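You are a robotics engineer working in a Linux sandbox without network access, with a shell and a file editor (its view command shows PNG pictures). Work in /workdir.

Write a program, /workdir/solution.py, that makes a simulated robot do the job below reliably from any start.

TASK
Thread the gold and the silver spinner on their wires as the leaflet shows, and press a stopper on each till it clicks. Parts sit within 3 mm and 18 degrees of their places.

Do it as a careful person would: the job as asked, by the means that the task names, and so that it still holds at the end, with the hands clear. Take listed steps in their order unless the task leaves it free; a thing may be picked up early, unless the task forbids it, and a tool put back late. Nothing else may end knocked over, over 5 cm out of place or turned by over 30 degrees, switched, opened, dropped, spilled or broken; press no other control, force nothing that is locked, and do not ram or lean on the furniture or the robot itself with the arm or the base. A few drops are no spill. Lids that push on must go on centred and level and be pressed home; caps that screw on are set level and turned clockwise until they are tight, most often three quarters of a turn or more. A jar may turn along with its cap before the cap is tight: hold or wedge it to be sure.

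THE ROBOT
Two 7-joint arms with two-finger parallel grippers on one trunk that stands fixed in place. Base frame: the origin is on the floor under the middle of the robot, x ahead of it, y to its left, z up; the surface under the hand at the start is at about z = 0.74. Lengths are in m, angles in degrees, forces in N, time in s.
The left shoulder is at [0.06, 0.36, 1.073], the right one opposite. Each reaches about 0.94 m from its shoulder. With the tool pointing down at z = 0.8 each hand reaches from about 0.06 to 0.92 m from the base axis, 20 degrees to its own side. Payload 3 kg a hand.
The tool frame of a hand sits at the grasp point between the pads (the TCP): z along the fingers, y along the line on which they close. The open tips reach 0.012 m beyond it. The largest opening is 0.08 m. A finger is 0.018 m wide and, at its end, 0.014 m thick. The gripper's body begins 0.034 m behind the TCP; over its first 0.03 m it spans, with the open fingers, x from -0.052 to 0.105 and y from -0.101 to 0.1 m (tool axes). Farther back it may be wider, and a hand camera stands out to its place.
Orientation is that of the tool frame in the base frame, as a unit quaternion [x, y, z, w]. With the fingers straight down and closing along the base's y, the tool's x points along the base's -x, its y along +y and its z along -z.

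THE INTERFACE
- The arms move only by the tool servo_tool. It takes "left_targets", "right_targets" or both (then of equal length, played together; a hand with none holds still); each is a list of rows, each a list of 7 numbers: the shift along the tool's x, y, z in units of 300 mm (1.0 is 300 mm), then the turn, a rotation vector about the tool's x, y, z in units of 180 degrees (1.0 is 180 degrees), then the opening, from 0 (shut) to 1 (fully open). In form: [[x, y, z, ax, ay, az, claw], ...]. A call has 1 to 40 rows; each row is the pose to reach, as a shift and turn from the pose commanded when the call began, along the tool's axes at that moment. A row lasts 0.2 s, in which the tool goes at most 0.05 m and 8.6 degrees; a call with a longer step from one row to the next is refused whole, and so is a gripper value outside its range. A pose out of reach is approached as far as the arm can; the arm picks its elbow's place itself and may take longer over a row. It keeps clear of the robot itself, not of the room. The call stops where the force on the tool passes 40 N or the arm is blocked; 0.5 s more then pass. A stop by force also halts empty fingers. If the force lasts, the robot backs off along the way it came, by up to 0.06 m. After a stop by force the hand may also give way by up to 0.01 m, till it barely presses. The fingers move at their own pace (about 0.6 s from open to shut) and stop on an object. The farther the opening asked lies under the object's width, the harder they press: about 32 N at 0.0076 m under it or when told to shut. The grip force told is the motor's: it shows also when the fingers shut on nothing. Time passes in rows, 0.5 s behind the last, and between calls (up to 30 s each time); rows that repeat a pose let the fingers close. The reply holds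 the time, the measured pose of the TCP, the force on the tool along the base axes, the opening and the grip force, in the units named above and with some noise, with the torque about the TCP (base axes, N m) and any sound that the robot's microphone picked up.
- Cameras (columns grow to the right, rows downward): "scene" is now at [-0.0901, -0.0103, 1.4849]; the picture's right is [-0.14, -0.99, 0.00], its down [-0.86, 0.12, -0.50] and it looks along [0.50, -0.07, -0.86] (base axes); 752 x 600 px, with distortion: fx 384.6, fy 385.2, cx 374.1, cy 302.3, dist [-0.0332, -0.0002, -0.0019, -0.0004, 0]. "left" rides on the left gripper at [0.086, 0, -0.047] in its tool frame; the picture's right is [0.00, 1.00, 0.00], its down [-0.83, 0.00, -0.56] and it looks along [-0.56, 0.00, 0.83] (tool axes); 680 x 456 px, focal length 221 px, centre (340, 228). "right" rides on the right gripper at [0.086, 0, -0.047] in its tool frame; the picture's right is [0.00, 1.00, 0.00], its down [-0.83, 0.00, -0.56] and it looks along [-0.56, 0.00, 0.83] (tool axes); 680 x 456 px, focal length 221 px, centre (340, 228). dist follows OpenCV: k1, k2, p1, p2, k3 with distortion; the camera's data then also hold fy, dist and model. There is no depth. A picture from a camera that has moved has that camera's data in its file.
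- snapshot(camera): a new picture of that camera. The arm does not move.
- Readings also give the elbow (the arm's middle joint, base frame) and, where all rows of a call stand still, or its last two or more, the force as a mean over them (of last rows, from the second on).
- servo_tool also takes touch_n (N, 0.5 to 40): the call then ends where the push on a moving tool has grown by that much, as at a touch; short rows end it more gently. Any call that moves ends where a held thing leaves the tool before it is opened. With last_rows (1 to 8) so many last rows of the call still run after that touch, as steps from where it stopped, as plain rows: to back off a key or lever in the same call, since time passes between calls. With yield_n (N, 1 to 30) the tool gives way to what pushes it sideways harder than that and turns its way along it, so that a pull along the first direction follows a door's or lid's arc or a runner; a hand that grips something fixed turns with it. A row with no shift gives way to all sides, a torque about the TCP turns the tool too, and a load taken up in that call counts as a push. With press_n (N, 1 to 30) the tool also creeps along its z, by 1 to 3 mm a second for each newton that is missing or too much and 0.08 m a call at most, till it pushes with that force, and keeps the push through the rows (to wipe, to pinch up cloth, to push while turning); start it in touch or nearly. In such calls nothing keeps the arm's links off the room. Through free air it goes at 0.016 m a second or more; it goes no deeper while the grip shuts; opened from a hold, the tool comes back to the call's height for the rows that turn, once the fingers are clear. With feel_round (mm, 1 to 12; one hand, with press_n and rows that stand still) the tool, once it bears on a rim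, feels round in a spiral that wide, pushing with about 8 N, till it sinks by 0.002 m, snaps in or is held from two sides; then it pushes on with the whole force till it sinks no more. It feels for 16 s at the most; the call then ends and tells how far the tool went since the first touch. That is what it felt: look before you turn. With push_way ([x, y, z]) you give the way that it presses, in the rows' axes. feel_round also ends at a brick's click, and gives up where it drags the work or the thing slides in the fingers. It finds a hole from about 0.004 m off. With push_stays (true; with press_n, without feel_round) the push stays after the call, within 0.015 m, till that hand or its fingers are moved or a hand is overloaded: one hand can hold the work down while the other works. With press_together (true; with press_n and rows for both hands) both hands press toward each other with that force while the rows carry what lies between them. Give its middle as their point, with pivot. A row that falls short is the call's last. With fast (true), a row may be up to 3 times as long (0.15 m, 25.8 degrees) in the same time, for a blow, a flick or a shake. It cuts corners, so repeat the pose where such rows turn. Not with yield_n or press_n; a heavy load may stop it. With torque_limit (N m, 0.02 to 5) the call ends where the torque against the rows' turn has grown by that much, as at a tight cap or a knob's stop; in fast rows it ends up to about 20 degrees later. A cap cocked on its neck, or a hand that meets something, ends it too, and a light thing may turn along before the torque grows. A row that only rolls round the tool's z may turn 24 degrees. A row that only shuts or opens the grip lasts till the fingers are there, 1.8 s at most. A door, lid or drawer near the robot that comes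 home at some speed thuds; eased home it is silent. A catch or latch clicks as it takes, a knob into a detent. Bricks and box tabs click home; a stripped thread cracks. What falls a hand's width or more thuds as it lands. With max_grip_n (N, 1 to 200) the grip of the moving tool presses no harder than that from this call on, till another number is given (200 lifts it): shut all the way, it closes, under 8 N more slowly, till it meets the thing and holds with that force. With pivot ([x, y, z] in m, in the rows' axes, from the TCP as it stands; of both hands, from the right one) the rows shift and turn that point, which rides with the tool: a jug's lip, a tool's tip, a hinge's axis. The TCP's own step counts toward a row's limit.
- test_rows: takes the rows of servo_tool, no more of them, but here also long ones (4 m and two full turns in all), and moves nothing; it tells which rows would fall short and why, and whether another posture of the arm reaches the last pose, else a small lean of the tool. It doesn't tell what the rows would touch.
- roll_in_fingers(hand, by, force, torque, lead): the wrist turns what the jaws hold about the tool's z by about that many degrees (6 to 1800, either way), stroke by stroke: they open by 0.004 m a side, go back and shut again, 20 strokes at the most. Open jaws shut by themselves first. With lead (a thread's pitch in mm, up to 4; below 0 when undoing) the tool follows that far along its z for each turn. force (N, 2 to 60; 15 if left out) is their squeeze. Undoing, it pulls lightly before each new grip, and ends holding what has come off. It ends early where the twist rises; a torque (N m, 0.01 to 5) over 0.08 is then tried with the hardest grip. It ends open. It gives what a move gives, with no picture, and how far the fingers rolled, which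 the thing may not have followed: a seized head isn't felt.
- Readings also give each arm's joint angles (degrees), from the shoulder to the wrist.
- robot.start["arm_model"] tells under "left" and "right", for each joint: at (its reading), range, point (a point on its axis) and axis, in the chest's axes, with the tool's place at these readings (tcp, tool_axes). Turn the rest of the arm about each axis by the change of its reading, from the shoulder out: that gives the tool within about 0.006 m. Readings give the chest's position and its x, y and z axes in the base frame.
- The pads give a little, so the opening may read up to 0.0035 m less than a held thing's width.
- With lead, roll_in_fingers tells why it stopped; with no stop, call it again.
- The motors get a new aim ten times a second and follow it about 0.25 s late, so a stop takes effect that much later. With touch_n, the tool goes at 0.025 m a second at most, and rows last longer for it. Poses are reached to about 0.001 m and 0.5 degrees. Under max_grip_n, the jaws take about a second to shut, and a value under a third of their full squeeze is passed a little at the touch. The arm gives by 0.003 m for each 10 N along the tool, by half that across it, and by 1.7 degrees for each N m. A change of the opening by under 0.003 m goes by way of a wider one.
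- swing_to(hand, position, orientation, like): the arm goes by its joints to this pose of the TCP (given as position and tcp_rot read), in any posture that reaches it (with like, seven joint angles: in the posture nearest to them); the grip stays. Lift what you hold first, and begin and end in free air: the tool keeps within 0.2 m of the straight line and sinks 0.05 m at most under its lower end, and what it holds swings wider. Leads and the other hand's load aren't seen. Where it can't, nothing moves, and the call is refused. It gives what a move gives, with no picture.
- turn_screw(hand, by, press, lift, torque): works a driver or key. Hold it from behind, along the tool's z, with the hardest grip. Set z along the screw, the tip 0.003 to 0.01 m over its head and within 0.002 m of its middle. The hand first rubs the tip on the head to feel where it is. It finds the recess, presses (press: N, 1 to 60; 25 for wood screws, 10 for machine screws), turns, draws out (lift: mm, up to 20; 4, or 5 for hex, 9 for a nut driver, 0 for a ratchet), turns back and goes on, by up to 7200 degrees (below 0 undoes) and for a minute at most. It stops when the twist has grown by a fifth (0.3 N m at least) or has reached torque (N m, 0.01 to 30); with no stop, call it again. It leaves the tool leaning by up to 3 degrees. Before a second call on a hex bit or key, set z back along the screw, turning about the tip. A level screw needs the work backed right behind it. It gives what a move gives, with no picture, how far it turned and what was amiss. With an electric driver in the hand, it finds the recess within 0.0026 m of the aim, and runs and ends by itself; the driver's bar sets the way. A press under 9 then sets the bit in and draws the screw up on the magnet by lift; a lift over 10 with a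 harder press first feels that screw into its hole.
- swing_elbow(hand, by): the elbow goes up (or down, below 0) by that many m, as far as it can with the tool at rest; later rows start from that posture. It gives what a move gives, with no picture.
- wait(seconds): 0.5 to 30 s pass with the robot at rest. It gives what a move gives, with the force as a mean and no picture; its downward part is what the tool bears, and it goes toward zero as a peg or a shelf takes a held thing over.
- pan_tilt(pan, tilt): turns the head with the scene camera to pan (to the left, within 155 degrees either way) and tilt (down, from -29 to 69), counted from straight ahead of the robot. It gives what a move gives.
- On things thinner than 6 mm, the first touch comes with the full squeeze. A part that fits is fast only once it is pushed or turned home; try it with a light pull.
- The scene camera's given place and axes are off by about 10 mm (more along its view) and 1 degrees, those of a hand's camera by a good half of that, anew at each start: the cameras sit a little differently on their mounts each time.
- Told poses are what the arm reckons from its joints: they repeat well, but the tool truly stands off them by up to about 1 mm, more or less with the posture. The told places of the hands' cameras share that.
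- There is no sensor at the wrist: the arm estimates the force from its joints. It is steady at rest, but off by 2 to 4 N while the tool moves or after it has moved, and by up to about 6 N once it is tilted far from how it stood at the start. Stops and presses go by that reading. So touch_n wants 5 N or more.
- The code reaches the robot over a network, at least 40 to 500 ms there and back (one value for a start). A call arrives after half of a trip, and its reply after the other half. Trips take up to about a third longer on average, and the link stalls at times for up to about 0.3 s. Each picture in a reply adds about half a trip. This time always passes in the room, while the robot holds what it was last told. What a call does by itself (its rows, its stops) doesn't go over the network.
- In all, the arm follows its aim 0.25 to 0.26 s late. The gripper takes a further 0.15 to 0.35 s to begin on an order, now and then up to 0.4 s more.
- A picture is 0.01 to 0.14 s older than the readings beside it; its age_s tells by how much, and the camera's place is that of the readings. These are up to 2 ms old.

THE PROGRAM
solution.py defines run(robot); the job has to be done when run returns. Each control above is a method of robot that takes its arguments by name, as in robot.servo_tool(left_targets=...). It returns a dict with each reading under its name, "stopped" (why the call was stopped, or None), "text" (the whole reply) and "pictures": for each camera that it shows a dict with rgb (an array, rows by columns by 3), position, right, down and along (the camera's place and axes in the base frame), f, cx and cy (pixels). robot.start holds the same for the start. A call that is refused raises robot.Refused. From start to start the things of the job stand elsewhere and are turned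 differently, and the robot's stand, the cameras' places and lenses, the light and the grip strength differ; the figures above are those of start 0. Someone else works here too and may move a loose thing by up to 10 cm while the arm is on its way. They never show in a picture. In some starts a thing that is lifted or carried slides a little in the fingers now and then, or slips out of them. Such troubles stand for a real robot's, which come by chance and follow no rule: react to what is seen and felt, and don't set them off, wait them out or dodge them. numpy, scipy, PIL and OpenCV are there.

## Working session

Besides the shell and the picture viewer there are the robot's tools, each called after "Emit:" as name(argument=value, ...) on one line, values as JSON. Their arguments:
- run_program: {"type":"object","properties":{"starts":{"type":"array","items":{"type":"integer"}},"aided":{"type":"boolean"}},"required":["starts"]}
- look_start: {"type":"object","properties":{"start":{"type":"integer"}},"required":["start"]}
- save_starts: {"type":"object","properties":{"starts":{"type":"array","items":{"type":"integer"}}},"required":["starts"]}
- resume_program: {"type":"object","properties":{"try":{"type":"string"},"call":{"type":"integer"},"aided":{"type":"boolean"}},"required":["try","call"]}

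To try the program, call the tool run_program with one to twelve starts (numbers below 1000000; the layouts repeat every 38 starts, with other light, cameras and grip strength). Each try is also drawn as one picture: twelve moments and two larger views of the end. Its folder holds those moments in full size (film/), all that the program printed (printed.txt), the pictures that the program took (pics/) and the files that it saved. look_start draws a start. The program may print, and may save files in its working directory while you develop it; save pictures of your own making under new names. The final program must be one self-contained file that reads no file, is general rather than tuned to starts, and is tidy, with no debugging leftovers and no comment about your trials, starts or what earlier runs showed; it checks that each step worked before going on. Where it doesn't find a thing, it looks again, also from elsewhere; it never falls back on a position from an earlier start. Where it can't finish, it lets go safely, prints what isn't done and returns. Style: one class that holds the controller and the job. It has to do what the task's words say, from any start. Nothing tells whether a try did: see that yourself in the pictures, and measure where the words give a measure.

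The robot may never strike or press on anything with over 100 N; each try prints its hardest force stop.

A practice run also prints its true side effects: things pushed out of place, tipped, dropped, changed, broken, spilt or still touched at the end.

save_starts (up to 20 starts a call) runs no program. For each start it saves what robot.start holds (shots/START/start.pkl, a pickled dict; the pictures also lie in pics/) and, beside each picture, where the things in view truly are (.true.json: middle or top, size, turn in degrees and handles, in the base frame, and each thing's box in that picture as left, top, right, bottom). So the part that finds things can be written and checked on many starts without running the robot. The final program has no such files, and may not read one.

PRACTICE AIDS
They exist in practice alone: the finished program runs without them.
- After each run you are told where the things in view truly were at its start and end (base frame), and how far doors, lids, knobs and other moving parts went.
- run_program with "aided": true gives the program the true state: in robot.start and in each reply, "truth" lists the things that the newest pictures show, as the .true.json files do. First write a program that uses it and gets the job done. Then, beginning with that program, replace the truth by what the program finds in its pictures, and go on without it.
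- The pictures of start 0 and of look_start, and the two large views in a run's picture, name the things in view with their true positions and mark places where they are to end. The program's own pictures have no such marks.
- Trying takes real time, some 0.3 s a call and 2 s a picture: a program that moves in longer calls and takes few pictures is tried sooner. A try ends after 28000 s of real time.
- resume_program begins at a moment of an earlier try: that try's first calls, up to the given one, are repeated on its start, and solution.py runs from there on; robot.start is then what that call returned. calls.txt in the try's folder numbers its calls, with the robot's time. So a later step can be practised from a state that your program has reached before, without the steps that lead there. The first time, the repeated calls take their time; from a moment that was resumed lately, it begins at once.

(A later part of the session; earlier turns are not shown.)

```bash
cd /workdir && cat src/90_job.py
```

```text
# ---------------------------------------------------------------- the job

class SpinnerJob:
    """Drives the robot through the job. A step that doesn't work raises RuntimeError and is tried anew."""

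    def __init__(self, robot):
        self.robot, self.reading = robot, robot.start
        self.mounts, self.gains = {}, dict.fromkeys(SIDE, 1.0)
        for self.hand in ("right", "left"):
            self.mounts[self.hand] = inverse(self.tool()) @ told_camera(robot.start["pictures"][self.hand])
        self.opening = 0.08
        self.bench = None
        self.surveys = 0
        self.loose = []  # sightings of the parts that lie on the bench
        self.held = None  # the sighting, in the tool frame, of the part in the fingers
        self.stacks = ([], [])  # sightings, in the jig's frame, of the parts on each wire
        self.lost = {}  # by the name of its sort, the place where a part went missing
        self.refuted = []  # sightings that a closer look didn't bear out
        self.unreached = []  # hands and the tool poses that they didn't get to

    # ------------------------------------------------------------ the controller

    def read(self, name):
        return np.array(self.reading[f"{self.hand}_{name}"])

    def tool(self):
        return pose(self.read("position"), Rotation.from_quat(self.read("tcp_rot")).as_matrix())

    def heard(self, sound):
        return sound in self.reading.get("heard", "")

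    def is_at(self, goal, distance, degrees):
        error = inverse(goal) @ self.tool()
        return length(place_of(error)) < distance and length(rotation_vector(turn_of(error))) < degrees * DEG

    def play(self, poses, **options):
        """Goes through tool poses; tells whether nothing stopped the hand."""
        rows = rows_for(self.tool(), np.array(poses), self.opening)
        self.reading = self.robot.servo_tool(**{f"{self.hand}_targets": rows}, **options)
        if self.held and self.read("gripper_width") < 3 * MM:
            name, self.held = self.held.sort.name, None
            self.lost[name] = place_of(self.tool())
            raise RuntimeError(f"the {name} is not in the fingers")
        return not self.reading["stopped"]

    def move(self, goal, step=0.045, **options):
        """Goes straight to a tool pose and comes to rest. A tiny turn is left out, as it would only shake the tool."""
        if self.is_at(goal, np.inf, 0.8):
            goal = pose(place_of(goal), turn_of(self.tool()))
        for _ in range(3):
            poses = way(self.hand, self.tool(), goal, step)
            if len(poses) <= 20:
                return self.play([*poses, goal, goal], **options)
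            if not self.play(poses[:20], **options):
                break
        return False

    def shift(self, vector, step=0.01, **options):
        return self.move(shifted(self.tool(), vector), step, **options)

    def settle(self, goal):
        """Takes out what is left of the error in the tool's place."""
        for _ in range(3):
            if not self.is_at(goal, 0.45 * MM, np.inf):
                self.shift(place_of(goal) - place_of(self.tool()), 2 * MM)

    def reach(self, goal, step=0.045, **options):
        """Goes straight to a tool pose and makes sure that the hand got there."""
        if not (self.move(goal, step, **options) and self.is_at(goal, 5 * MM, 3)):
            self.unreached.append((self.hand, goal))
            raise RuntimeError(f"the {self.hand} hand didn't arrive ({self.reading['stopped'] or 'it fell short'})")

    def travel(self, goal):
        """Goes to a tool pose over whatever is in the way."""
        for stop in plan_route(self.hand, self.tool(), goal, self.opening, self.reliefs()[14])[:-1]:
            if not (self.is_at(stop, 3 * MM, 1) or np.allclose(stop, goal) or self.move(stop)):
                raise RuntimeError(f"the {self.hand} hand was stopped on its way ({self.reading['stopped']})")
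        self.reach(goal)

    def set_jaws(self, opening):
        self.opening = opening
        self.play([self.tool()] * 3)

    def let_go(self, opening):
        self.held = None
        self.set_jaws(opening)
        self.shift(30 * MM * Z)

    def withdraw(self, station=PARK):
        """Rises and goes by the joints to a station, which also keeps the elbow from drifting toward the wall."""
        self.shift(max(1.0 - self.tool()[2, 3], 0) * Z, 0.045)
        goal = own_side(self.hand, *station)
        self.reading = self.robot.swing_to(hand=self.hand, position=place_of(goal).tolist(), like=EASY_POSTURE,
                                           orientation=Rotation.from_matrix(turn_of(goal)).as_quat().tolist())

    def use(self, hand):
        if hand != self.hand:
            self.withdraw()
            self.hand = hand

    def look(self):
        picture = self.robot.snapshot(camera=self.hand)["pictures"][self.hand]
        return self.view_of(picture, self.tool())

    def view_of(self, picture, tool):
        rgb = np.uint8(np.minimum(picture["rgb"] * self.gains[self.hand], 255))
        return make_view({**picture, "rgb": rgb}, tool, self.mounts[self.hand], self.read("gripper_width"))

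    def aversion(self, hand, tools):
        """The cost of changing hands, of turning the tool, and of poses like those that weren't reached."""
        def turn_from(tool):
            return np.arccos(np.clip((np.sum(turn_of(tools) * turn_of(tool), axis=(-1, -2)) - 1) / 2, -1, 1)) / DEG

        costs = np.minimum(turn_from(self.tool()) / 100, 0.4) if hand == self.hand else 0.8
        for its_hand, tool in self.unreached:
            near = (its_hand == hand) & (length((place_of(tools) - place_of(tool))[..., :2]) < 0.03)
            costs = costs + near * excess(turn_from(tool), 20, 10)
        return costs

    def can_reach(self, *goals):
        """Asks the robot whether the hand gets to these tool poses in turn, each from above."""
        poses = [self.tool()]
        for goal in goals:
            above = shifted(goal, max(0.95 - goal[2, 3], 0) * Z)
            poses += [*way(self.hand, poses[-1], above)[::-4][::-1], goal, above]
            rows = rows_for(poses[0], np.array(poses[1:]), 0.04)
            if "fall short" in self.robot.test_rows(**{f"{self.hand}_targets": rows})["text"]:
                self.unreached.append((self.hand, goal))
                return False
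        return True

    def choose_stance(self, tools, costs, width, reliefs):
        """The best of some tool poses that the robot says it can reach."""
        for _ in range(8):
            stance = best_stance(self.hand, tools, costs + strain(self.hand, tools) + self.aversion(self.hand, tools),
                                 width, reliefs)
            if not stance:
                break
            if self.can_reach(stance.tool):
                return stance
        raise RuntimeError(f"there is no room for the {self.hand} hand")

    def look_at(self, place, height, earlier=(), shunned=Z):
        """A view of a place with the tool that high over it, from another side than in the earlier views."""
        yaw, pitch, retreat = grid(np.arange(0, 360, 15), [-25, 0, 25], [0, 0.03, 0.07, 0.12]).T
        homeward = unit(place_of(own_side(self.hand, *HOME)) - place)
        tools = pose(place + height * Z + np.outer(retreat, homeward), attitude(yaw, pitch))
        sides = unit(tools[:, :3, 0] * [1, 1, 0])
        costs = np.abs(pitch) / 15 + retreat / 0.02 + excess(dot(sides, shunned), 0.3, 1.5)
        costs += sum(excess(dot(sides, unit(view.tool[:3, 0] * [1, 1, 0])), -0.3, 0.7) for view in earlier)
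        self.opening = 0.05
        self.travel(self.choose_stance(tools, costs, 0.036, self.reliefs()).tool)
        return self.look()

    # ------------------------------------------------------------ knowing the bench

    def reliefs(self, without=None, wires=(0, 1)):
        clouds = [cloud_of(part) for part in self.loose if part is not without]
        clouds += [apply(self.bench.jig, cloud_of(part)) for part in sum(self.stacks, []) if part is not without]
        return obstacles(self.bench, clouds, wires)

    def survey(self):
        """Looks the bench over with both hands, each time from somewhat other places, and finds what lies on it."""
        sway = np.sin(self.surveys * np.array([2.1, 4.0, 0, 1.3, 2.6])) * [0.02, 0.05, 0, 25, 8]
        self.surveys += 1
        views = []
        for hand in sorted(SIDE, key=lambda hand: (hand == self.hand) == (self.bench is None)):
            self.use(hand)
            self.opening = 0.08
            shots = []
            for station in SURVEY:
                (self.pass_by if self.bench else self.move)(own_side(hand, *(station + sway)))
                shots.append((self.robot.snapshot(camera=hand)["pictures"][hand], self.tool()))
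            if not self.bench:
                self.mounts[hand] = true_mount([self.view_of(*shot) for shot in shots], self.opening)
                self.gains[hand] *= table_white([self.view_of(*shot) for shot in shots])
            views += [self.view_of(*shot) for shot in shots]
        if not self.bench:
            self.find_bench(views)
        self.check_jig(views[-1])
        wanted = [sorts[wire] for wire in (0, 1) for sorts in STEPS[len(self.stacks[wire]):]]
        self.loose = find_parts(wanted, views, self.bench, self.refuted)

    def pass_by(self, station):
        """Goes as near to a place to look from as there is room for."""
        reliefs = self.reliefs()
        stations = way(self.hand, own_side(self.hand, *HOME), station, 0.02)
        stance = best_stance(self.hand, stations, np.linspace(1, 0, len(stations)), 0.066, reliefs)
        for stop in plan_route(self.hand, self.tool(), stance.tool, self.opening, reliefs[14]):
            if not self.is_at(stop, 3 * MM, 1):
                self.move(stop)

    def find_bench(self, views):
        bench = find_fixtures([view for k, view in enumerate(views) if k % len(SURVEY) in (0, 3, 5)])
        for view in reversed(views):
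            jig, quality = find_jig(altered(view, marks={}), self.jig_form())
            if bench and quality > 0.5:
                self.bench = bench
                return self.place_jig(jig)
        raise RuntimeError("the jig, the boards and the leaflet don't all show")

    def jig_form(self):
        return jig_shape([seat_height(len(stack) - 1) + 8 * MM if stack else 55 * MM for stack in self.stacks])

    def place_jig(self, jig):
        self.bench.jig = jig
        self.bench.ground = ground_of(self.bench)

    def check_jig(self, view):
        """Tells whether a view shows the jig elsewhere than it was, and takes note if so."""
        jig, quality = find_jig(view, self.jig_form())
        moved = quality > max(0.5, fit(self.jig_form(), self.bench.jig, [view], FLAT)[1] + 0.1)
        if moved:
            self.place_jig(jig)
        return moved

    def fit_jig(self, views):
        """Fits the jig's pose to close views; tells whether they show it where it was, and seeks it if not."""
        jig, quality = fit(self.jig_form(), self.bench.jig, views, [3 * MM, 3 * MM, 0, 0, 0, 2 * DEG], reach=4)
        if quality > 0.4:
            self.bench.jig = jig
        elif not self.check_jig(views[-1]):
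            self.seek_jig()
        return quality > 0.4

    def seek_jig(self):
        views = []
        for _ in range(4):
            views.append(self.look_at(place_of(self.bench.jig), 0.24, views))
            if self.check_jig(views[-1]) or fit(self.jig_form(), self.bench.jig, views[-1:], FLAT)[1] > 0.4:
                return
        raise RuntimeError("the jig doesn't show")

    def search_near(self, place, sort):
        """Looks for a part on the bench round a place."""
        views = []
        for _ in range(3):
            views.append(self.look_at(np.array([*place[:2], TABLE]), 0.16, views))
        self.loose = find_parts([sort], views, self.bench, self.refuted, self.loose)

    def locate(self, sort):
        """A sighting of a loose part of that sort. One that isn't known is sought where it was lost, then everywhere."""
        if sort.name in self.lost:
            self.search_near(self.lost.pop(sort.name), sort)
        for last in (False, False, True):
            parts = [part for part in self.loose if part.sort is sort]
            if parts:
                return max(parts, key=lambda part: part.rating)
            if not last:
                self.survey()
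        raise LookupError(f"the {sort.name} isn't to be seen")

    def forget(self, part):
        self.loose = [other for other in self.loose if other is not part]

    # ------------------------------------------------------------ picking up

    def plan(self, part, holds, goal):
        """A way to carry a part to a goal that the robot says it can go, or None."""
        for _ in range(8):
            plan = plan_carry(holds, self.reliefs(without=part), goal, self.aversion)
            if not plan:
                break
            self.use(plan.hand)
            if self.can_reach(plan.pick.tool, plan.place.tool):
                return plan
        return None

    def goal_on(self, wire):
        return wire_goal(self.bench.jig, wire, len(self.stacks[wire]), self.reliefs(wires=[1 - wire]))

    def choose_plan(self, part, wire):
        """The plan for a part: straight to its wire or, if it lies awkwardly, first to a free patch of the table."""
        direct = self.plan(part, [true_hold(part)], self.goal_on(wire))
        if direct and direct.pick.cost < 6:
            return altered(direct, direct=True)
        upturned = part.sort.family == "stopper" and part.pose[2, 2] < -0.7
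        rough = self.plan(part, rough_holds(part),
                          table_goal(self.bench, self.reliefs(), place_of(part.pose), 0.02, 90 * upturned))
        if rough and not (direct and direct.pick.cost < rough.pick.cost + 4):
            return altered(rough, direct=False)
        if direct:
            return altered(direct, direct=True)
        self.forget(part)
        self.lost[part.sort.name] = place_of(part.pose)
        raise RuntimeError(f"there is no way to grip the {part.sort.name}")

    def observe(self, part, view, views):
        """Adds a view to those of a loose part and returns its sighting in them all."""
        if self.tool()[2, 3] > TABLE + 0.09 and self.check_jig(view):
            raise RuntimeError("the jig has been moved")
        views += windows([view], middle_of(part), part.sort.extent + 20 * MM)
        seen = sight(part.sort, middle_of(part), views, self.bench, 5 * MM)
        if min(seen.rating, rated(part.sort, seen.pose, views[-1:]).rating) < 0.12:
            self.refuted.append(part)
            self.forget(part)
            self.lost[part.sort.name] = place_of(part.pose)
            raise RuntimeError(f"the {part.sort.name} isn't where it was seen")
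        return seen

    def examine(self, part, plan, views):
        """Comes down toward a part, adding to the views of it, and brings its sighting up to date."""
        self.use(plan.hand)
        self.opening = 0.05
        for height in (100, 55, 20):
            self.travel(shifted(plan.pick.tool, height * MM * Z))
            seen = self.observe(part, self.look(), views)
        if part.sort.family == "bead" and not on_peg(seen.pose, self.bench):
            while bore_evidence(part.sort, seen.pose[None], views)[0] < 0.35 and len(views) < 7:
                seen = self.observe(part, self.look_at(place_of(seen.pose), 30 * MM, views[2:]), views)
        part.pose = seen.pose

    def pick_up(self, part, wire):
        """Grips a part and lifts it clear; returns the plan that the grip belongs to."""
        plan, views = self.choose_plan(part, wire), {hand: [] for hand in SIDE}
        for _ in range(3):
            self.examine(part, plan, views[plan.hand])
            plan = self.choose_plan(part, wire)
            self.use(plan.hand)
            above = shifted(plan.pick.tool, 20 * MM * Z)
            if self.is_at(above, 12 * MM, 17):
                break
        else:
            self.travel(above)
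        self.opening = plan.pick.opening
        self.reach(above)
        self.reach(shifted(plan.pick.tool, 3 * MM * Z), 5 * MM, touch_n=8)
        self.shift(place_of(plan.pick.tool) - place_of(self.tool()), 1.5 * MM)
        self.forget(part)
        self.held = altered(part, pose=inverse(self.tool()) @ (plan.pick.tool @ inverse(plan.grip) if plan.direct else part.pose))
        self.set_jaws(0)
        if plan.direct and abs(self.read("gripper_width") + 1.3 * MM - plan.width) > 2 * MM:
            self.let_go(plan.pick.opening)
            self.loose.append(part)
            raise RuntimeError(f"the fingers didn't close squarely on the {part.sort.name}")
        self.held.pose[1, 3] *= not plan.direct
        self.shift(25 * MM * Z, 5 * MM)
        return plan

    def set_down(self, tool):
        """Lays the held part on the table under a tool pose."""
        lowest = apply(tool, np.vstack([cloud_of(self.held), fingers(0, 0.03)]))[:, 2].min()
        landing = shifted(tool, (TABLE + MM - lowest) * Z)
        self.travel(shifted(landing, 20 * MM * Z))
        self.move(landing, 4 * MM, touch_n=6)
        self.loose.append(altered(self.held, pose=self.tool() @ self.held.pose))
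        self.let_go(self.read("gripper_width") + 14 * MM)

    # ------------------------------------------------------------ threading

    def check_seat(self, view):
        """Takes note if a view shows that the held part has slid or turned between the pads."""
        seen = sight_in_hand(self.held, view)
        change = inverse(self.held.pose) @ seen.pose
        if seen.rating > 0.2 and (length(place_of(change)) > 1.3 * MM or length(rotation_vector(turn_of(change))) > 7 * DEG):
            self.held = seen
            self.held.pose[1, 3] = 0

    def aim(self, wire):
        """Brings the held part just over a wire's tip, measuring both; returns where to let it go."""
        sort = self.held.sort
        for _ in range(4):
            goal = self.goal_on(wire)
            place = self.choose_stance(goal.poses @ inverse(self.held.pose), goal.costs, 2 * sort.radius, goal.reliefs)
            place.height, place.spin = goal.heights[place.index], goal.spins[place.index]
            self.travel(self.over_wire(wire, place, WIRE_TIP + sort.half + 45 * MM))
            views = [self.look()]
            if self.fit_jig(views):
                self.reach(self.over_wire(wire, place, WIRE_TIP + sort.half + 10 * MM), 0.012)
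                views.append(self.look())
                self.check_seat(views[-1])
                if self.fit_jig(views):
                    return place
        raise RuntimeError(f"the {sort.name} can't be brought over its wire")

    def over_wire(self, wire, place, height):
        """The tool pose that puts the held part on a wire's axis at that height."""
        return on_wire(self.bench.jig, wire, height, place.spin) @ inverse(self.held.pose)

    def creep(self, depth, step, most):
        """Steps down until something pushes back with that force or snaps; tells whether nothing did."""
        rest, count = self.read("wrist_force"), int(np.ceil(depth / step))
        for _ in range(count):
            self.shift(-depth / count * Z)
            push = self.read("wrist_force") - rest
            if max(push[2], length(push[:2]) / 1.5) > most or self.heard("snap"):
                return False
        return True

    def start_on_wire(self, wire):
        """Feels the held part's bore onto a wire; returns where to let it go."""
        place, sort = self.aim(wire), self.held.sort
        for along, across in ((0, 0), (1.8, 0), (-1.8, 0), (0, 1.8), (0, -1.8)):
            sideways = self.tool()[:3, 1]
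            start = shifted(self.over_wire(wire, place, WIRE_TIP + sort.half + 2 * MM),
                            (along * np.cross(sideways, Z) + across * sideways) * MM)
            self.move(start, 3 * MM)
            self.settle(start)
            if self.creep((7.5 if sort.family == "stopper" else 10) * MM, 2.1 * MM, 4):
                return place
            self.move(shifted(start, 4 * MM * Z), 4 * MM)
            self.check_seat(self.look())
        raise RuntimeError(f"the {sort.name} doesn't go onto its wire")

    def thread(self, wire):
        """Slides the held part down a wire, or presses it on until it clicks if it is a stopper."""
        place = self.start_on_wire(wire)
        depth = self.tool()[2, 3] - self.over_wire(wire, place, place.height)[2, 3]
        if self.held.sort.family == "stopper":
            self.creep(depth + 7 * MM, MM, 15)
            if not self.heard("snap"):
                raise RuntimeError("the stopper didn't click")
        else:
            self.shift(-depth * Z, 4 * MM, touch_n=7)
        self.let_go(place.opening)

    def inspect(self, wire, step):
        """A sighting, in the jig's frame, of a step's part on its wire; None if it shows from none of three sides."""
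        views = []
        for _ in range(3):
            tip = on_wire(self.bench.jig, wire, WIRE_TIP)
            views.append(self.look_at(place_of(tip), 30 * MM, views, shunned=-tip[:3, 0]))
            self.fit_jig(views[-1:])
            part = sight_on_wire(step, wire, self.bench.jig, views[-1:])
            if part.rating > 0.2:
                return altered(part, pose=inverse(self.bench.jig) @ part.pose)
        return None

    def turn_blade(self, wire):
        """Swings a wire's blade round, with the open fingers as a fork, until it points outward."""
        for _ in range(7):
            blade = self.stacks[wire][BLADE_STEP]
            leaf = apply(inverse(on_wire(np.eye(4), wire, 0)) @ blade.pose, LEAF_WAIST)
            spin = np.arctan2(leaf[1], leaf[0]) / DEG
            if abs(spin) < 6:
                return
            arc = on_wire(self.bench.jig, wire, blade.pose[2, 3],
                          spaced(spin, spin - np.clip(spin, -90, 90) - 3 * np.sign(spin), 5))
            reliefs, jaws = self.reliefs(without=blade), fingers(0.025, 0.036)
            forks = [(hand, arc @ pose(FORK, attitude(yaw))) for hand in SIDE for yaw in (0, 180)]
            costs = [np.max(strain(hand, tools) + self.aversion(hand, tools) + crowding(hand, tools, jaws, reliefs))
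                     for hand, tools in forks]
            hand, tools = forks[np.argmin(costs)]
            if min(costs) > UNFIT:
                break
            self.use(hand)
            self.opening = 0.036
            self.travel(shifted(tools[0], 45 * MM * Z))
            self.reach(tools[0], 5 * MM, touch_n=7)
            self.set_jaws(0.025)
            self.play(tools, touch_n=8)
            self.let_go(0.036)
            self.stacks[wire][BLADE_STEP] = self.inspect(wire, BLADE_STEP) or blade
        raise RuntimeError(f"the {WIRES[wire]} blade doesn't point outward")

    def add_part(self, wire):
        """One try at putting the next part on a wire."""
        step = len(self.stacks[wire])
        sort = STEPS[step][wire]
        if abs(self.read("joint angles")[2]) > 25:
            self.withdraw(HOME)
        plan = self.pick_up(self.locate(sort), wire)
        if not plan.direct:
            return self.set_down(plan.place.tool)
        self.thread(wire)
        part = self.inspect(wire, step)
        if not part:
            self.lost[sort.name] = place_of(on_wire(self.bench.jig, wire, 0))
            raise RuntimeError(f"the {sort.name} isn't on its wire")
        self.stacks[wire].append(part)
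        if step == BLADE_STEP:
            self.turn_blade(wire)

    def recover(self):
        """Gets the hand free and empty after a mishap."""
        self.shift(np.clip(0.95 - self.tool()[2, 3], 0, 0.05) * Z)
        if self.held:
            goal = table_goal(self.bench, self.reliefs(), place_of(self.tool()), 0.05, 0)
            self.set_down(self.choose_stance(goal.poses @ pose(turn=FINGERS_DOWN), 0, 0.025, goal.reliefs).tool)

    def attempt(self, action, *arguments):
        """Carries out an action and tells whether it worked; if it didn't, the hand is made free again."""
        for tries, deed in enumerate([lambda: action(*arguments)] + 3 * [self.recover]):
            try:
                deed()
                return tries == 0
            except (RuntimeError, self.robot.Refused) as trouble:
                print(f"Setback: {trouble}.")
        return False

    def run(self):
        abandoned = {}
        for step, wire in itertools.product(range(len(STEPS)), (0, 1)):
            try:
                for _ in range(8):
                    if wire not in abandoned and len(self.stacks[wire]) == step:
                        self.attempt(self.add_part, wire)
            except LookupError as trouble:
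                abandoned[wire] = trouble
            if len(self.stacks[wire]) == step:
                abandoned.setdefault(wire, "too many tries")
        self.attempt(self.withdraw)
        for wire, trouble in abandoned.items():
            print(f"Not done: the {WIRES[wire]} spinner, from step {len(self.stacks[wire]) + 1} on ({trouble}).")


def run(robot):
    SpinnerJob(robot).run()
```

```bash
cd /workdir && cat src/30_vision.py src/35_camera.py src/40_arm.py src/50_scene.py src/52_relief.py
```

```text
# ---------------------------------------------------------------- fitting shapes to pictures
# A view: rgb, camera (pose; x right, y down, z along), f, centre, hidden (a mask), and the marks found in it.

DIRECTIONS = 12


def project(view, points):
    """Pixels and depths of points."""
    local = np.tensordot(turn_of(view.camera), points - place_of(view.camera), (0, -1))
    depth = np.maximum(local[2], 1e-3)
    return np.stack([view.centre[k] + view.f * local[k] / depth for k in (0, 1)], -1), depth


def pixel_index(view, pixels):
    """Row and column of pixels, and whether they show the scene."""
    rows, columns = view.hidden.shape
    row = np.clip(np.rint(pixels[..., 1]), 0, rows - 1).astype(int)
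    column = np.clip(np.rint(pixels[..., 0]), 0, columns - 1).astype(int)
    return row, column, ~view.hidden[row, column]


def grain_of(response):
    size = np.linalg.norm(np.atleast_3d(response)[::2, ::2], axis=-1)
    return max(np.sqrt(np.mean(size[size <= np.percentile(size, 70)] ** 2)), 2.0)


def edge_field(smooth):
    """The strength and direction of steps in brightness and colour."""
    slopes = [cv2.Sobel(smooth, -1, *order) for order in ((1, 0), (0, 1))]
    opponents = np.float32([[0.58, 0.58, 0.58], [1.3, 0, -1.3], [0.75, -1.5, 0.75]]) / grain_of(slopes[0])
    across, down = (cv2.transform(slope, opponents) for slope in slopes)
    a, b = (across ** 2 - down ** 2).sum(2), 2 * (across * down).sum(2)
    return np.sqrt(np.hypot(a, b)), np.arctan2(b, a) / 2


def stripe_field(smooth):
    """The strength and direction of thin dark lines."""
    xx, xy, yy = (cv2.Sobel(smooth.sum(2), -1, *order) for order in ((2, 0), (1, 1), (0, 2)))
    return np.minimum(xx + yy, np.hypot(xx - yy, 2 * xy)).clip(0) / grain_of(xx), np.arctan2(2 * xy, xx - yy) / 2


def find_marks(rgb, field):
    """The crests of a field as rows of (column, row, weight) and, for each direction, a map of the nearest one."""
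    strength, angle = field(cv2.GaussianBlur(rgb.astype(np.float32), (0, 0), 0.8))
    row, column = np.indices(strength.shape, dtype=np.float32)
    cosine, sine = np.cos(angle), np.sin(angle)
    ahead, behind, far_ahead, far_behind = (
        cv2.remap(strength, column + step * cosine, row + step * sine, cv2.INTER_LINEAR) for step in (1, -1, 3, -3))
    crisp = strength - 1.3 * np.minimum(far_ahead, far_behind)
    peak = (strength > ahead) & (strength >= behind) & (crisp > 2.2)
    offset = 0.5 * (ahead - behind)[peak] / (2 * strength - ahead - behind)[peak]
    rows = np.stack([column[peak] + offset * cosine[peak], row[peak] + offset * sine[peak],
                     crisp[peak] / (crisp[peak] + 3)], 1)
    number = np.cumsum(peak).reshape(peak.shape)
    nearest = np.zeros((DIRECTIONS, *peak.shape), np.min_scalar_type(len(rows)))
    for k in range(DIRECTIONS):
        alike = peak & (np.abs(np.cos(angle - k * np.pi / DIRECTIONS)) > np.cos(21 * DEG))
        closest = ndimage.distance_transform_edt(~alike, return_distances=False, return_indices=True)
        nearest[k] = (number * alike)[tuple(closest)]
    return np.vstack([np.zeros(3), rows]), nearest


def nearest_marks(view, field, index):
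    if field not in view.marks:
        view.marks[field] = find_marks(view.rgb, field)
    rows, nearest = view.marks[field]
    return rows.take(nearest[tuple(index)], axis=0)


def match(form, poses, view, width):
    """Pairs a shape's outline with a view's marks; width is the reach of a pairing in pixels."""
    points, normals, seen = outline(form, poses, place_of(view.camera))
    pixels, depth = project(view, points)
    row, column, shown = pixel_index(view, pixels)
    flat = normals @ view.camera[:3, :2]
    scale = length(flat) + 1e-12
    direction = np.rint(np.arctan2(flat[..., 1], flat[..., 0]) * DIRECTIONS / np.pi).astype(int) % DIRECTIONS
    index = np.array([direction, row, column])
    marks = nearest_marks(view, edge_field, index)
    if form.stripes:
        marks[:, :form.stripes] = nearest_marks(view, stripe_field, index[..., :form.stripes])
    gap = marks[..., :2] - pixels
    miss = dot(gap, flat) / scale
    aside = np.maximum(dot(gap, gap) - miss ** 2 - 0.5, 0)
    support = (seen & shown) * marks[..., 2] * np.exp(-(miss ** 2 + 0.5 * aside) / (2 * width ** 2))
    return Record(points=points, pull=normals * (view.f / (depth * scale))[..., None], miss=miss,
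                  support=support, seen=seen, shown=seen & shown)


def score(form, poses, views, width=0.8):
    """The share of a shape's outline that the views bear out, for a batch of poses."""
    support, count = np.zeros(len(poses)), np.zeros(len(poses))
    for view in views:
        for start in range(0, len(poses), 500):
            batch = slice(start, start + 500)
            pairs = match(form, poses[batch], view, width)
            support[batch] += pairs.support.sum(1)
            count[batch] += pairs.shown.sum(1) + 0.1 * pairs.seen.sum(1) / len(views)
    return support / np.maximum(count, 1)


def refine(form, poses, views, slack, widths, anchors=None):
    """Draws a batch of poses onto the edges.

    slack holds the standard deviations of a pose about its anchor: three shifts and three turns.
    """
    anchors = poses if anchors is None else anchors
    stiffness = 1 / np.maximum(slack, 1e-6) ** 2
    for width in widths:
        drift = np.hstack([place_of(poses) - place_of(anchors),
                           rotation_vector(turn_of(poses) @ np.swapaxes(turn_of(anchors), -1, -2))])
        system, force = np.diag(stiffness) + np.zeros((len(poses), 6, 6)), -stiffness * drift
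        for view in views:
            pairs = match(form, poses, view, width)
            slope = np.concatenate([pairs.pull, np.cross(pairs.points - place_of(poses)[:, None], pairs.pull)], -1)
            weighted = np.swapaxes(slope * (pairs.support / width ** 2)[..., None], 1, 2)
            system = system + weighted @ slope
            force = force + (weighted @ pairs.miss[..., None])[..., 0]
        step = np.linalg.solve(system, force[..., None])[..., 0]
        poses = pose(place_of(poses) + step[:, :3], rotation(step[:, 3:]) @ turn_of(poses))
    return poses


def fit(form, guesses, views, slack, reach=3.0, keep=60):
    """The pose that explains the edges best, and its score; reach is how many pixels a guess may be off."""
    guesses = anchors = np.reshape(guesses, (-1, 4, 4))
    for width in np.geomspace(reach, 0.8, 4):
        if len(guesses) > keep:
            best = np.argsort(-score(form, guesses, views, width))[:keep]
            guesses, anchors = guesses[best], anchors[best]
        guesses = refine(form, guesses, views, slack, [width] * 3, anchors)
        keep = max(keep // 2, 4)
    scores = score(form, guesses, views)
    return guesses[scores.argmax()], scores.max()


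# ---------------------------------------------------------------- the hand cameras

def told_camera(picture):
    axes = np.transpose([picture[name] for name in ("right", "down", "along")])
    return pose(picture["position"], rotation(rotation_vector(axes)))


def make_view(picture, tool, mount, opening):
    """A view from a hand camera's picture; mount is the camera's pose in the tool frame."""
    view = Record(rgb=picture["rgb"], camera=tool @ mount, tool=tool, f=picture["f"], marks={},
                  centre=np.array([picture["cx"], picture["cy"]]) - 0.5,
                  hidden=np.pad(np.zeros(np.subtract(picture["rgb"].shape[:2], 6), bool), 3, constant_values=True))
    for side in (-1, 1):
        pad, finger = grid([-9.5, 9.5], [-0.8, 14], [-6, 10.3]), grid([-11.5, 11.5], [12, 30], [-38])
        for corners in (pad, np.vstack([grid([-9.5, 9.5], [8, 15], [10.3]), finger])):
            view.hidden |= covered(view, apply(tool, (corners * MM + Y * opening / 2) * [1, side, 1]))
    view.hidden |= covered(view, apply(tool, grid([-22, 22], [-100, 100], [-35, -50]) * MM))
    return view


def covered(view, corners):
    """The mask of the pixels that a convex solid covers."""
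    ends = np.array(list(itertools.combinations(corners, 2)))
    points = np.linspace(ends[:, 0], ends[:, 1], 12).reshape(-1, 3)
    pixels, depth = project(view, points)
    mask = np.zeros(view.hidden.shape, np.uint8)
    if np.any(depth > 0.01):
        cv2.fillConvexPoly(mask, cv2.convexHull(np.rint(pixels[depth > 0.01]).astype(np.int32)), 1)
    return mask > 0


def window(view, centre, radius):
    """The part of a view that shows a ball of that radius, or None if it is out of the picture."""
    pixel, depth = project(view, centre)
    if not np.all((pixel > 0) & (pixel < view.hidden.shape[::-1])):
        return None
    half = radius * np.hypot(view.f, pixel - view.centre) / depth + 8
    (left, top), (right, bottom) = np.maximum(pixel - half, 0).astype(int), (pixel + half).astype(int)
    hidden = np.pad(view.hidden[top:bottom, left:right][2:-2, 2:-2], 2, constant_values=True)
    return altered(view, rgb=view.rgb[top:bottom, left:right].copy(), hidden=hidden, centre=view.centre - [left, top],
                   marks={})


def windows(views, centre, radius):
    return [part for view in views if (part := window(view, centre, radius))]


def seen_tcp(views, opening):
    """Where the TCP is in the camera's axes, from the pads, which stay sharp in the mean of the views."""
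    mean = altered(views[0], rgb=np.mean([view.rgb for view in views], axis=0), hidden=np.zeros_like(views[0].hidden),
                   marks={})
    guesses = shifted(mean.tool, grid(*[spaced(-24, 24, 2)] * 3) * MM)
    pads, _ = fit(pads_shape(opening), guesses, [mean], [5 * MM] * 3 + [DEG] * 3, reach=4, keep=200)
    return apply(inverse(mean.camera), place_of(pads))


def matching_spots(views):
    """Pairs of views that show the same spot, and the two rays to it in the cameras' axes."""
    sift = cv2.SIFT_create(contrastThreshold=0.02, enable_precise_upscale=True)
    spots = []
    for view in views:
        grey = (255 * (cv2.cvtColor(view.rgb, cv2.COLOR_RGB2GRAY) / 255) ** 0.6).astype(np.uint8)
        spots.append(sift.detectAndCompute(grey, cv2.erode(np.uint8(~view.hidden), np.ones((15, 15)))))
    matches = np.array([
        (i, j, *spots[i][0][best.queryIdx].pt, *spots[j][0][best.trainIdx].pt)
        for i, j in itertools.combinations(range(len(views)), 2) if min(len(spots[i][0]), len(spots[j][0])) > 2
        for best, second in cv2.BFMatcher().knnMatch(spots[i][1], spots[j][1], k=2)
        if best.distance < 0.75 * second.distance and spots[i][0][best.queryIdx].size < 8]).reshape(-1, 3, 2)
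    matches = matches[np.abs(matches[:, 1] - matches[:, 2]).max(1) > 3]
    return matches[:, 0].astype(int), np.insert((matches[:, 1:] - views[0].centre) / views[0].f, 2, 1, axis=2)


def true_mount(views, opening):
    """The camera's pose in the tool frame that puts the pads where they show and makes rays to one spot meet."""
    pairs, rays = matching_spots(views)
    tools, tcp = np.array([view.tool for view in views]), seen_tcp(views, opening)
    told = turn_of(inverse(views[0].tool) @ views[0].camera)

    def mount(twist):
        return pose(turn=told @ rotation(twist * DEG)) @ pose(-tcp)

    def misses(twist):
        cameras = (tools @ mount(twist))[pairs]
        sights = np.einsum("npij,npj->npi", turn_of(cameras), rays)
        planes = np.cross(np.diff(place_of(cameras), axis=1), sights[:, ::-1])
        slopes = np.einsum("npji,npj->npi", turn_of(cameras), planes)[..., :2]
        return np.append(views[0].f * (sights * planes)[:, 0].sum(1) / np.linalg.norm(slopes, axis=(1, 2)), twist / 4)

    twist = np.zeros(3)
    for scale in (2, 0.8, 0.4):
        twist = least_squares(misses, twist, loss="cauchy", f_scale=scale).x
    return mount(twist)


# ---------------------------------------------------------------- the arms

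SIDE = {"left": 1, "right": -1}
FINGERS_DOWN = np.diag([-1.0, 1.0, -1.0])
EASY_POSTURE = [0, -20, 0, 130, 0, 70, 0]  # joint angles in degrees, with the elbow over the shoulder
# Tool poses of the left hand: x, y, z, yaw, pitch.
PARK, HOME = (0.36, 0.36, 1.17, 0, 0), (0.5, 0.2, 1.1, 0, 10)
SURVEY = [HOME, (0.5, 0.32, 0.96, 0, 0), (0.68, 0.33, 0.93, -80, 25), (0.7, 0.3, 0.93, -10, 10),
          (0.68, 0.15, 0.94, -60, -10), (0.7, 0.08, 0.93, 0, 15), (0.55, 0.12, 0.94, 50, 0), (0.5, 0.12, 0.96, 0, 10)]


def attitude(yaw, pitch=0.0):
    """A tool turn, from degrees. At yaw 0 the camera is on the robot's side; pitch turns its gaze downward."""
    return rotation(np.multiply.outer(yaw, Z * DEG)) @ FINGERS_DOWN @ rotation(np.multiply.outer(pitch, Y * DEG))


def own_side(hand, x, y, z, yaw, pitch):
    """A tool pose given for the left hand, mirrored for the right one."""
    return pose([x, SIDE[hand] * y, z], attitude(SIDE[hand] * yaw, pitch))


def shoulder(hand):
    return np.array([0.06, 0.36 * SIDE[hand], 1.073])


def lean_and_yaw(hand, tool):
    """The tool's lean from straight down (a rotation vector), and its yaw within the wrist's range."""
    along = tool[:3, 2]
    lean = unit(np.cross(-Z, along)) * angle_between(-Z, along)
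    across = rotation(-lean) @ tool[:3, 1]
    out = place_of(tool) - shoulder(hand)
    middle = np.arctan2(out[1], out[0]) - SIDE[hand] * 45 * DEG
    return lean, middle + (np.arctan2(-across[0], across[1]) - middle + np.pi) % (2 * np.pi) - np.pi


def way(hand, start, goal, step=0.045):
    """Evenly spaced tool poses after start up to goal, turning the way that the wrist can go."""
    (lean0, yaw0), (lean1, yaw1) = lean_and_yaw(hand, start), lean_and_yaw(hand, goal)
    count = max(1, np.linalg.norm(place_of(goal) - place_of(start)) / step,
                (np.linalg.norm(lean1 - lean0) + abs(yaw1 - yaw0)) / (8.3 * DEG))
    share = np.linspace(0, 1, 1 + int(np.ceil(count)))[1:, None]
    return pose(place_of(start) + share * (place_of(goal) - place_of(start)),
                rotation(lean0 + share * (lean1 - lean0)) @ rotation((yaw0 + share * (yaw1 - yaw0)) * Z) @ FINGERS_DOWN)


def rows_for(start, poses, opening):
    steps = inverse(start) @ poses
    return np.column_stack([place_of(steps) / 0.3, rotation_vector(turn_of(steps)) / np.pi,
                            np.full(len(steps), opening / 0.08)]).tolist()


# ---------------------------------------------------------------- finding the fixtures

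FLAT = [10 * MM, 10 * MM, 0, 0, 0, 3 * DEG]


def standing(xs, ys, yaws):
    """Poses on the table for all combinations of these places and yaws (in degrees)."""
    rows = grid(xs, ys, [TABLE], yaws)
    return pose(rows[:, :3], spun(rows[:, 3]))


def find_fixture(form, guesses, views):
    """Searches the two highest views for a large thing, then fits it to all."""
    highest = sorted(views, key=lambda view: -view.camera[2, 3])[:2]
    rough, _ = fit(form, guesses, highest, FLAT, reach=5)
    return fit(form, shifted(rough, grid(spaced(-12, 12, 3), spaced(-12, 12, 3), [0]) * MM), views, FLAT, keep=10)


def find_fixtures(views):
    """The table, the leaflet and the left and the right board, or None if one of them doesn't show."""
    found = [find_fixture(TABLE_SHAPE, standing(spaced(0.45, 1.0, 0.01), spaced(-0.3, 0.3, 0.01), [-3, 0, 3]), views)]
    x, y, _ = place_of(found[0][0])
    found.append(find_fixture(LEAFLET_SHAPE, standing(x + spaced(0.05, 0.3, 0.012), y + spaced(-0.2, 0.2, 0.012),
                                                      spaced(-108, -72, 3)), views))
    for side in (1, -1):
        found.append(find_fixture(BOARD_SHAPE, standing(x + spaced(-0.18, 0.15, 0.012), y + side * spaced(0.1, 0.42, 0.012),
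                                                        spaced(-120, -60, 6)), views))
    (table, leaflet, *boards), scores = zip(*found)
    return Record(table=table, leaflet=leaflet, boards=boards) if min(scores) > 0.3 else None


def table_white(views):
    """The gains that make the table grey in these views."""
    points = grid(spaced(0.4, 0.8, 0.02), spaced(-0.52, 0.44, 0.02), [TABLE])
    colours = np.vstack([colours_at(view, points) for view in views]) + 1
    return np.nanmedian(colours.mean(1, keepdims=True) / colours, axis=0)


def colours_at(view, points):
    """The colours that points have in a view; NaN where they are hidden."""
    pixels = project(view, points)[0]
    layers = [ndimage.map_coordinates(view.rgb[..., k], [pixels[..., 1], pixels[..., 0]], np.float32, order=1)
              for k in range(3)]
    return np.where(pixel_index(view, pixels)[2][..., None], np.stack(layers, -1), np.nan)


def tint(colours):
    """Log lightness, redness and yellowness."""
    return np.log(colours + np.float32(4)) @ np.float32([[0.35, 1, 0.5], [0.5, -1, 0.5], [0.15, 0, -1]])


def label_guesses(view):
    """Poses of the jig that would put its gold label on a yellow patch of the view."""
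    _, red, yellow = np.moveaxis(tint(cv2.blur(view.rgb, (3, 3))), -1, 0)
    mask = cv2.morphologyEx(np.uint8((yellow > 0.7) & (red < 0.5) & ~view.hidden), cv2.MORPH_CLOSE, np.ones((5, 5)))
    _, _, stats, centres = cv2.connectedComponentsWithStats(mask)
    rays = np.insert((centres[1:] - view.centre) / view.f, 2, 1, axis=1) @ turn_of(view.camera).T
    depths = (TABLE + 25 * MM - view.camera[2, 3]) / rays[:, 2]
    areas = stats[1:, cv2.CC_STAT_AREA] * (depths / view.f / MM) ** 2
    labels = (place_of(view.camera) + depths[:, None] * rays)[(depths > 0) & (areas > 200) & (areas < 3000)]
    turns = spun(np.arange(0, 360, 4))
    offsets = pose(grid(spaced(43, 67, 4), [25.4], [-25]) * MM)
    return (pose(labels[:, None, None], turns[:, None]) @ offsets).reshape(-1, 4, 4)


def find_jig(view, form):
    """The jig's pose and score from one view."""
    guesses = label_guesses(view)
    return fit(form, guesses, [view], FLAT, reach=4) if len(guesses) else (None, 0.0)


# ---------------------------------------------------------------- the bench as a relief
# A relief holds, for each square millimetre of the floor plan, how many millimetres things rise over the table.

RELIEF_ORIGIN, RELIEF_SIZE, WALL = np.array([0.0, -0.9]), (1300, 1800), 255
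PIN, COLLAR = turned([(1.3, 0), (0, 0)]), turned([(4, 15), (0, 15)])


def cells(points):
    index = np.clip(np.rint((points[..., :2] - RELIEF_ORIGIN) / MM).astype(np.int32), 0, np.subtract(RELIEF_SIZE, 1))
    return index[..., 0], index[..., 1]


def heaped(relief, clouds):
    """The relief with clouds of points heaped on it."""
    relief = relief.copy()
    for points in clouds:
        np.maximum.at(relief, cells(points), np.uint8(np.clip(np.rint((points[..., 2] - TABLE) / MM), 0, WALL)))
    return relief


def clearances(relief, points):
    level = relief[cells(points)]
    return points[..., 2] - TABLE - np.where(level == WALL, 1.0, level * MM)


def headroom(relief, points):
    """How far the lowest of some points is over the relief."""
    return clearances(relief, points).min(-1)


def peg_tops(bench):
    return np.vstack([apply(board, PEGS * [mirror, 1, 1] * MM) for board, mirror in zip(bench.boards, (-1, 1))])


def ground_of(bench):
    """The relief of all that a part can lie on; beside and behind the table it is walled."""
    relief = np.full(RELIEF_SIZE, WALL, np.uint8)
    corners = apply(bench.table, [(-1.2, -0.6, 0), (0.4, -0.6, 0), (0.4, 0.6, 0), (-1.2, 0.6, 0)])
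    cv2.fillConvexPoly(relief, np.transpose(cells(corners)[::-1]).astype(np.int32), 0)
    sheet = block((-212, 0, 0), (212, 0, 320), 0.7) @ np.array([X, Y, LEAFLET_UP])
    return heaped(relief, [apply(bench.leaflet, sheet), apply(bench.jig, block((-100, -37.5, 25), (100, 37.5, 25), 0.7)),
                           apply(np.array(bench.boards), block((-100, -90, 9), (100, 90, 9), 0.7)),
                           COLLAR + peg_tops(bench)[:, None] * [1, 1, 0] + TABLE * Z])


def obstacles(bench, clouds, wires=(0, 1)):
    """Reliefs of the bench with its pegs, wires and further clouds, widened by each of the hand's margins."""
    tops = peg_tops(bench)[:, None]
    posts = tops[tops[:, 0, 2] > TABLE + 50 * MM] + turned([(3.5, -14), (0, -14)])
    chucks = [apply(on_wire(bench.jig, wire, CHUCK_TOP), turned([(9.5, 0), (0, 0)])) for wire in (0, 1)]
    tips = [apply(on_wire(bench.jig, wire, WIRE_TIP), PIN) for wire in wires]
    relief = heaped(bench.ground, [PIN + tops, posts, *chucks, *tips, *clouds])
    return {margin: cv2.dilate(relief, cv2.getStructuringElement(cv2.MORPH_ELLIPSE, (2 * margin + 1,) * 2))
            for margin in (1, 3, 6, 14)}
```

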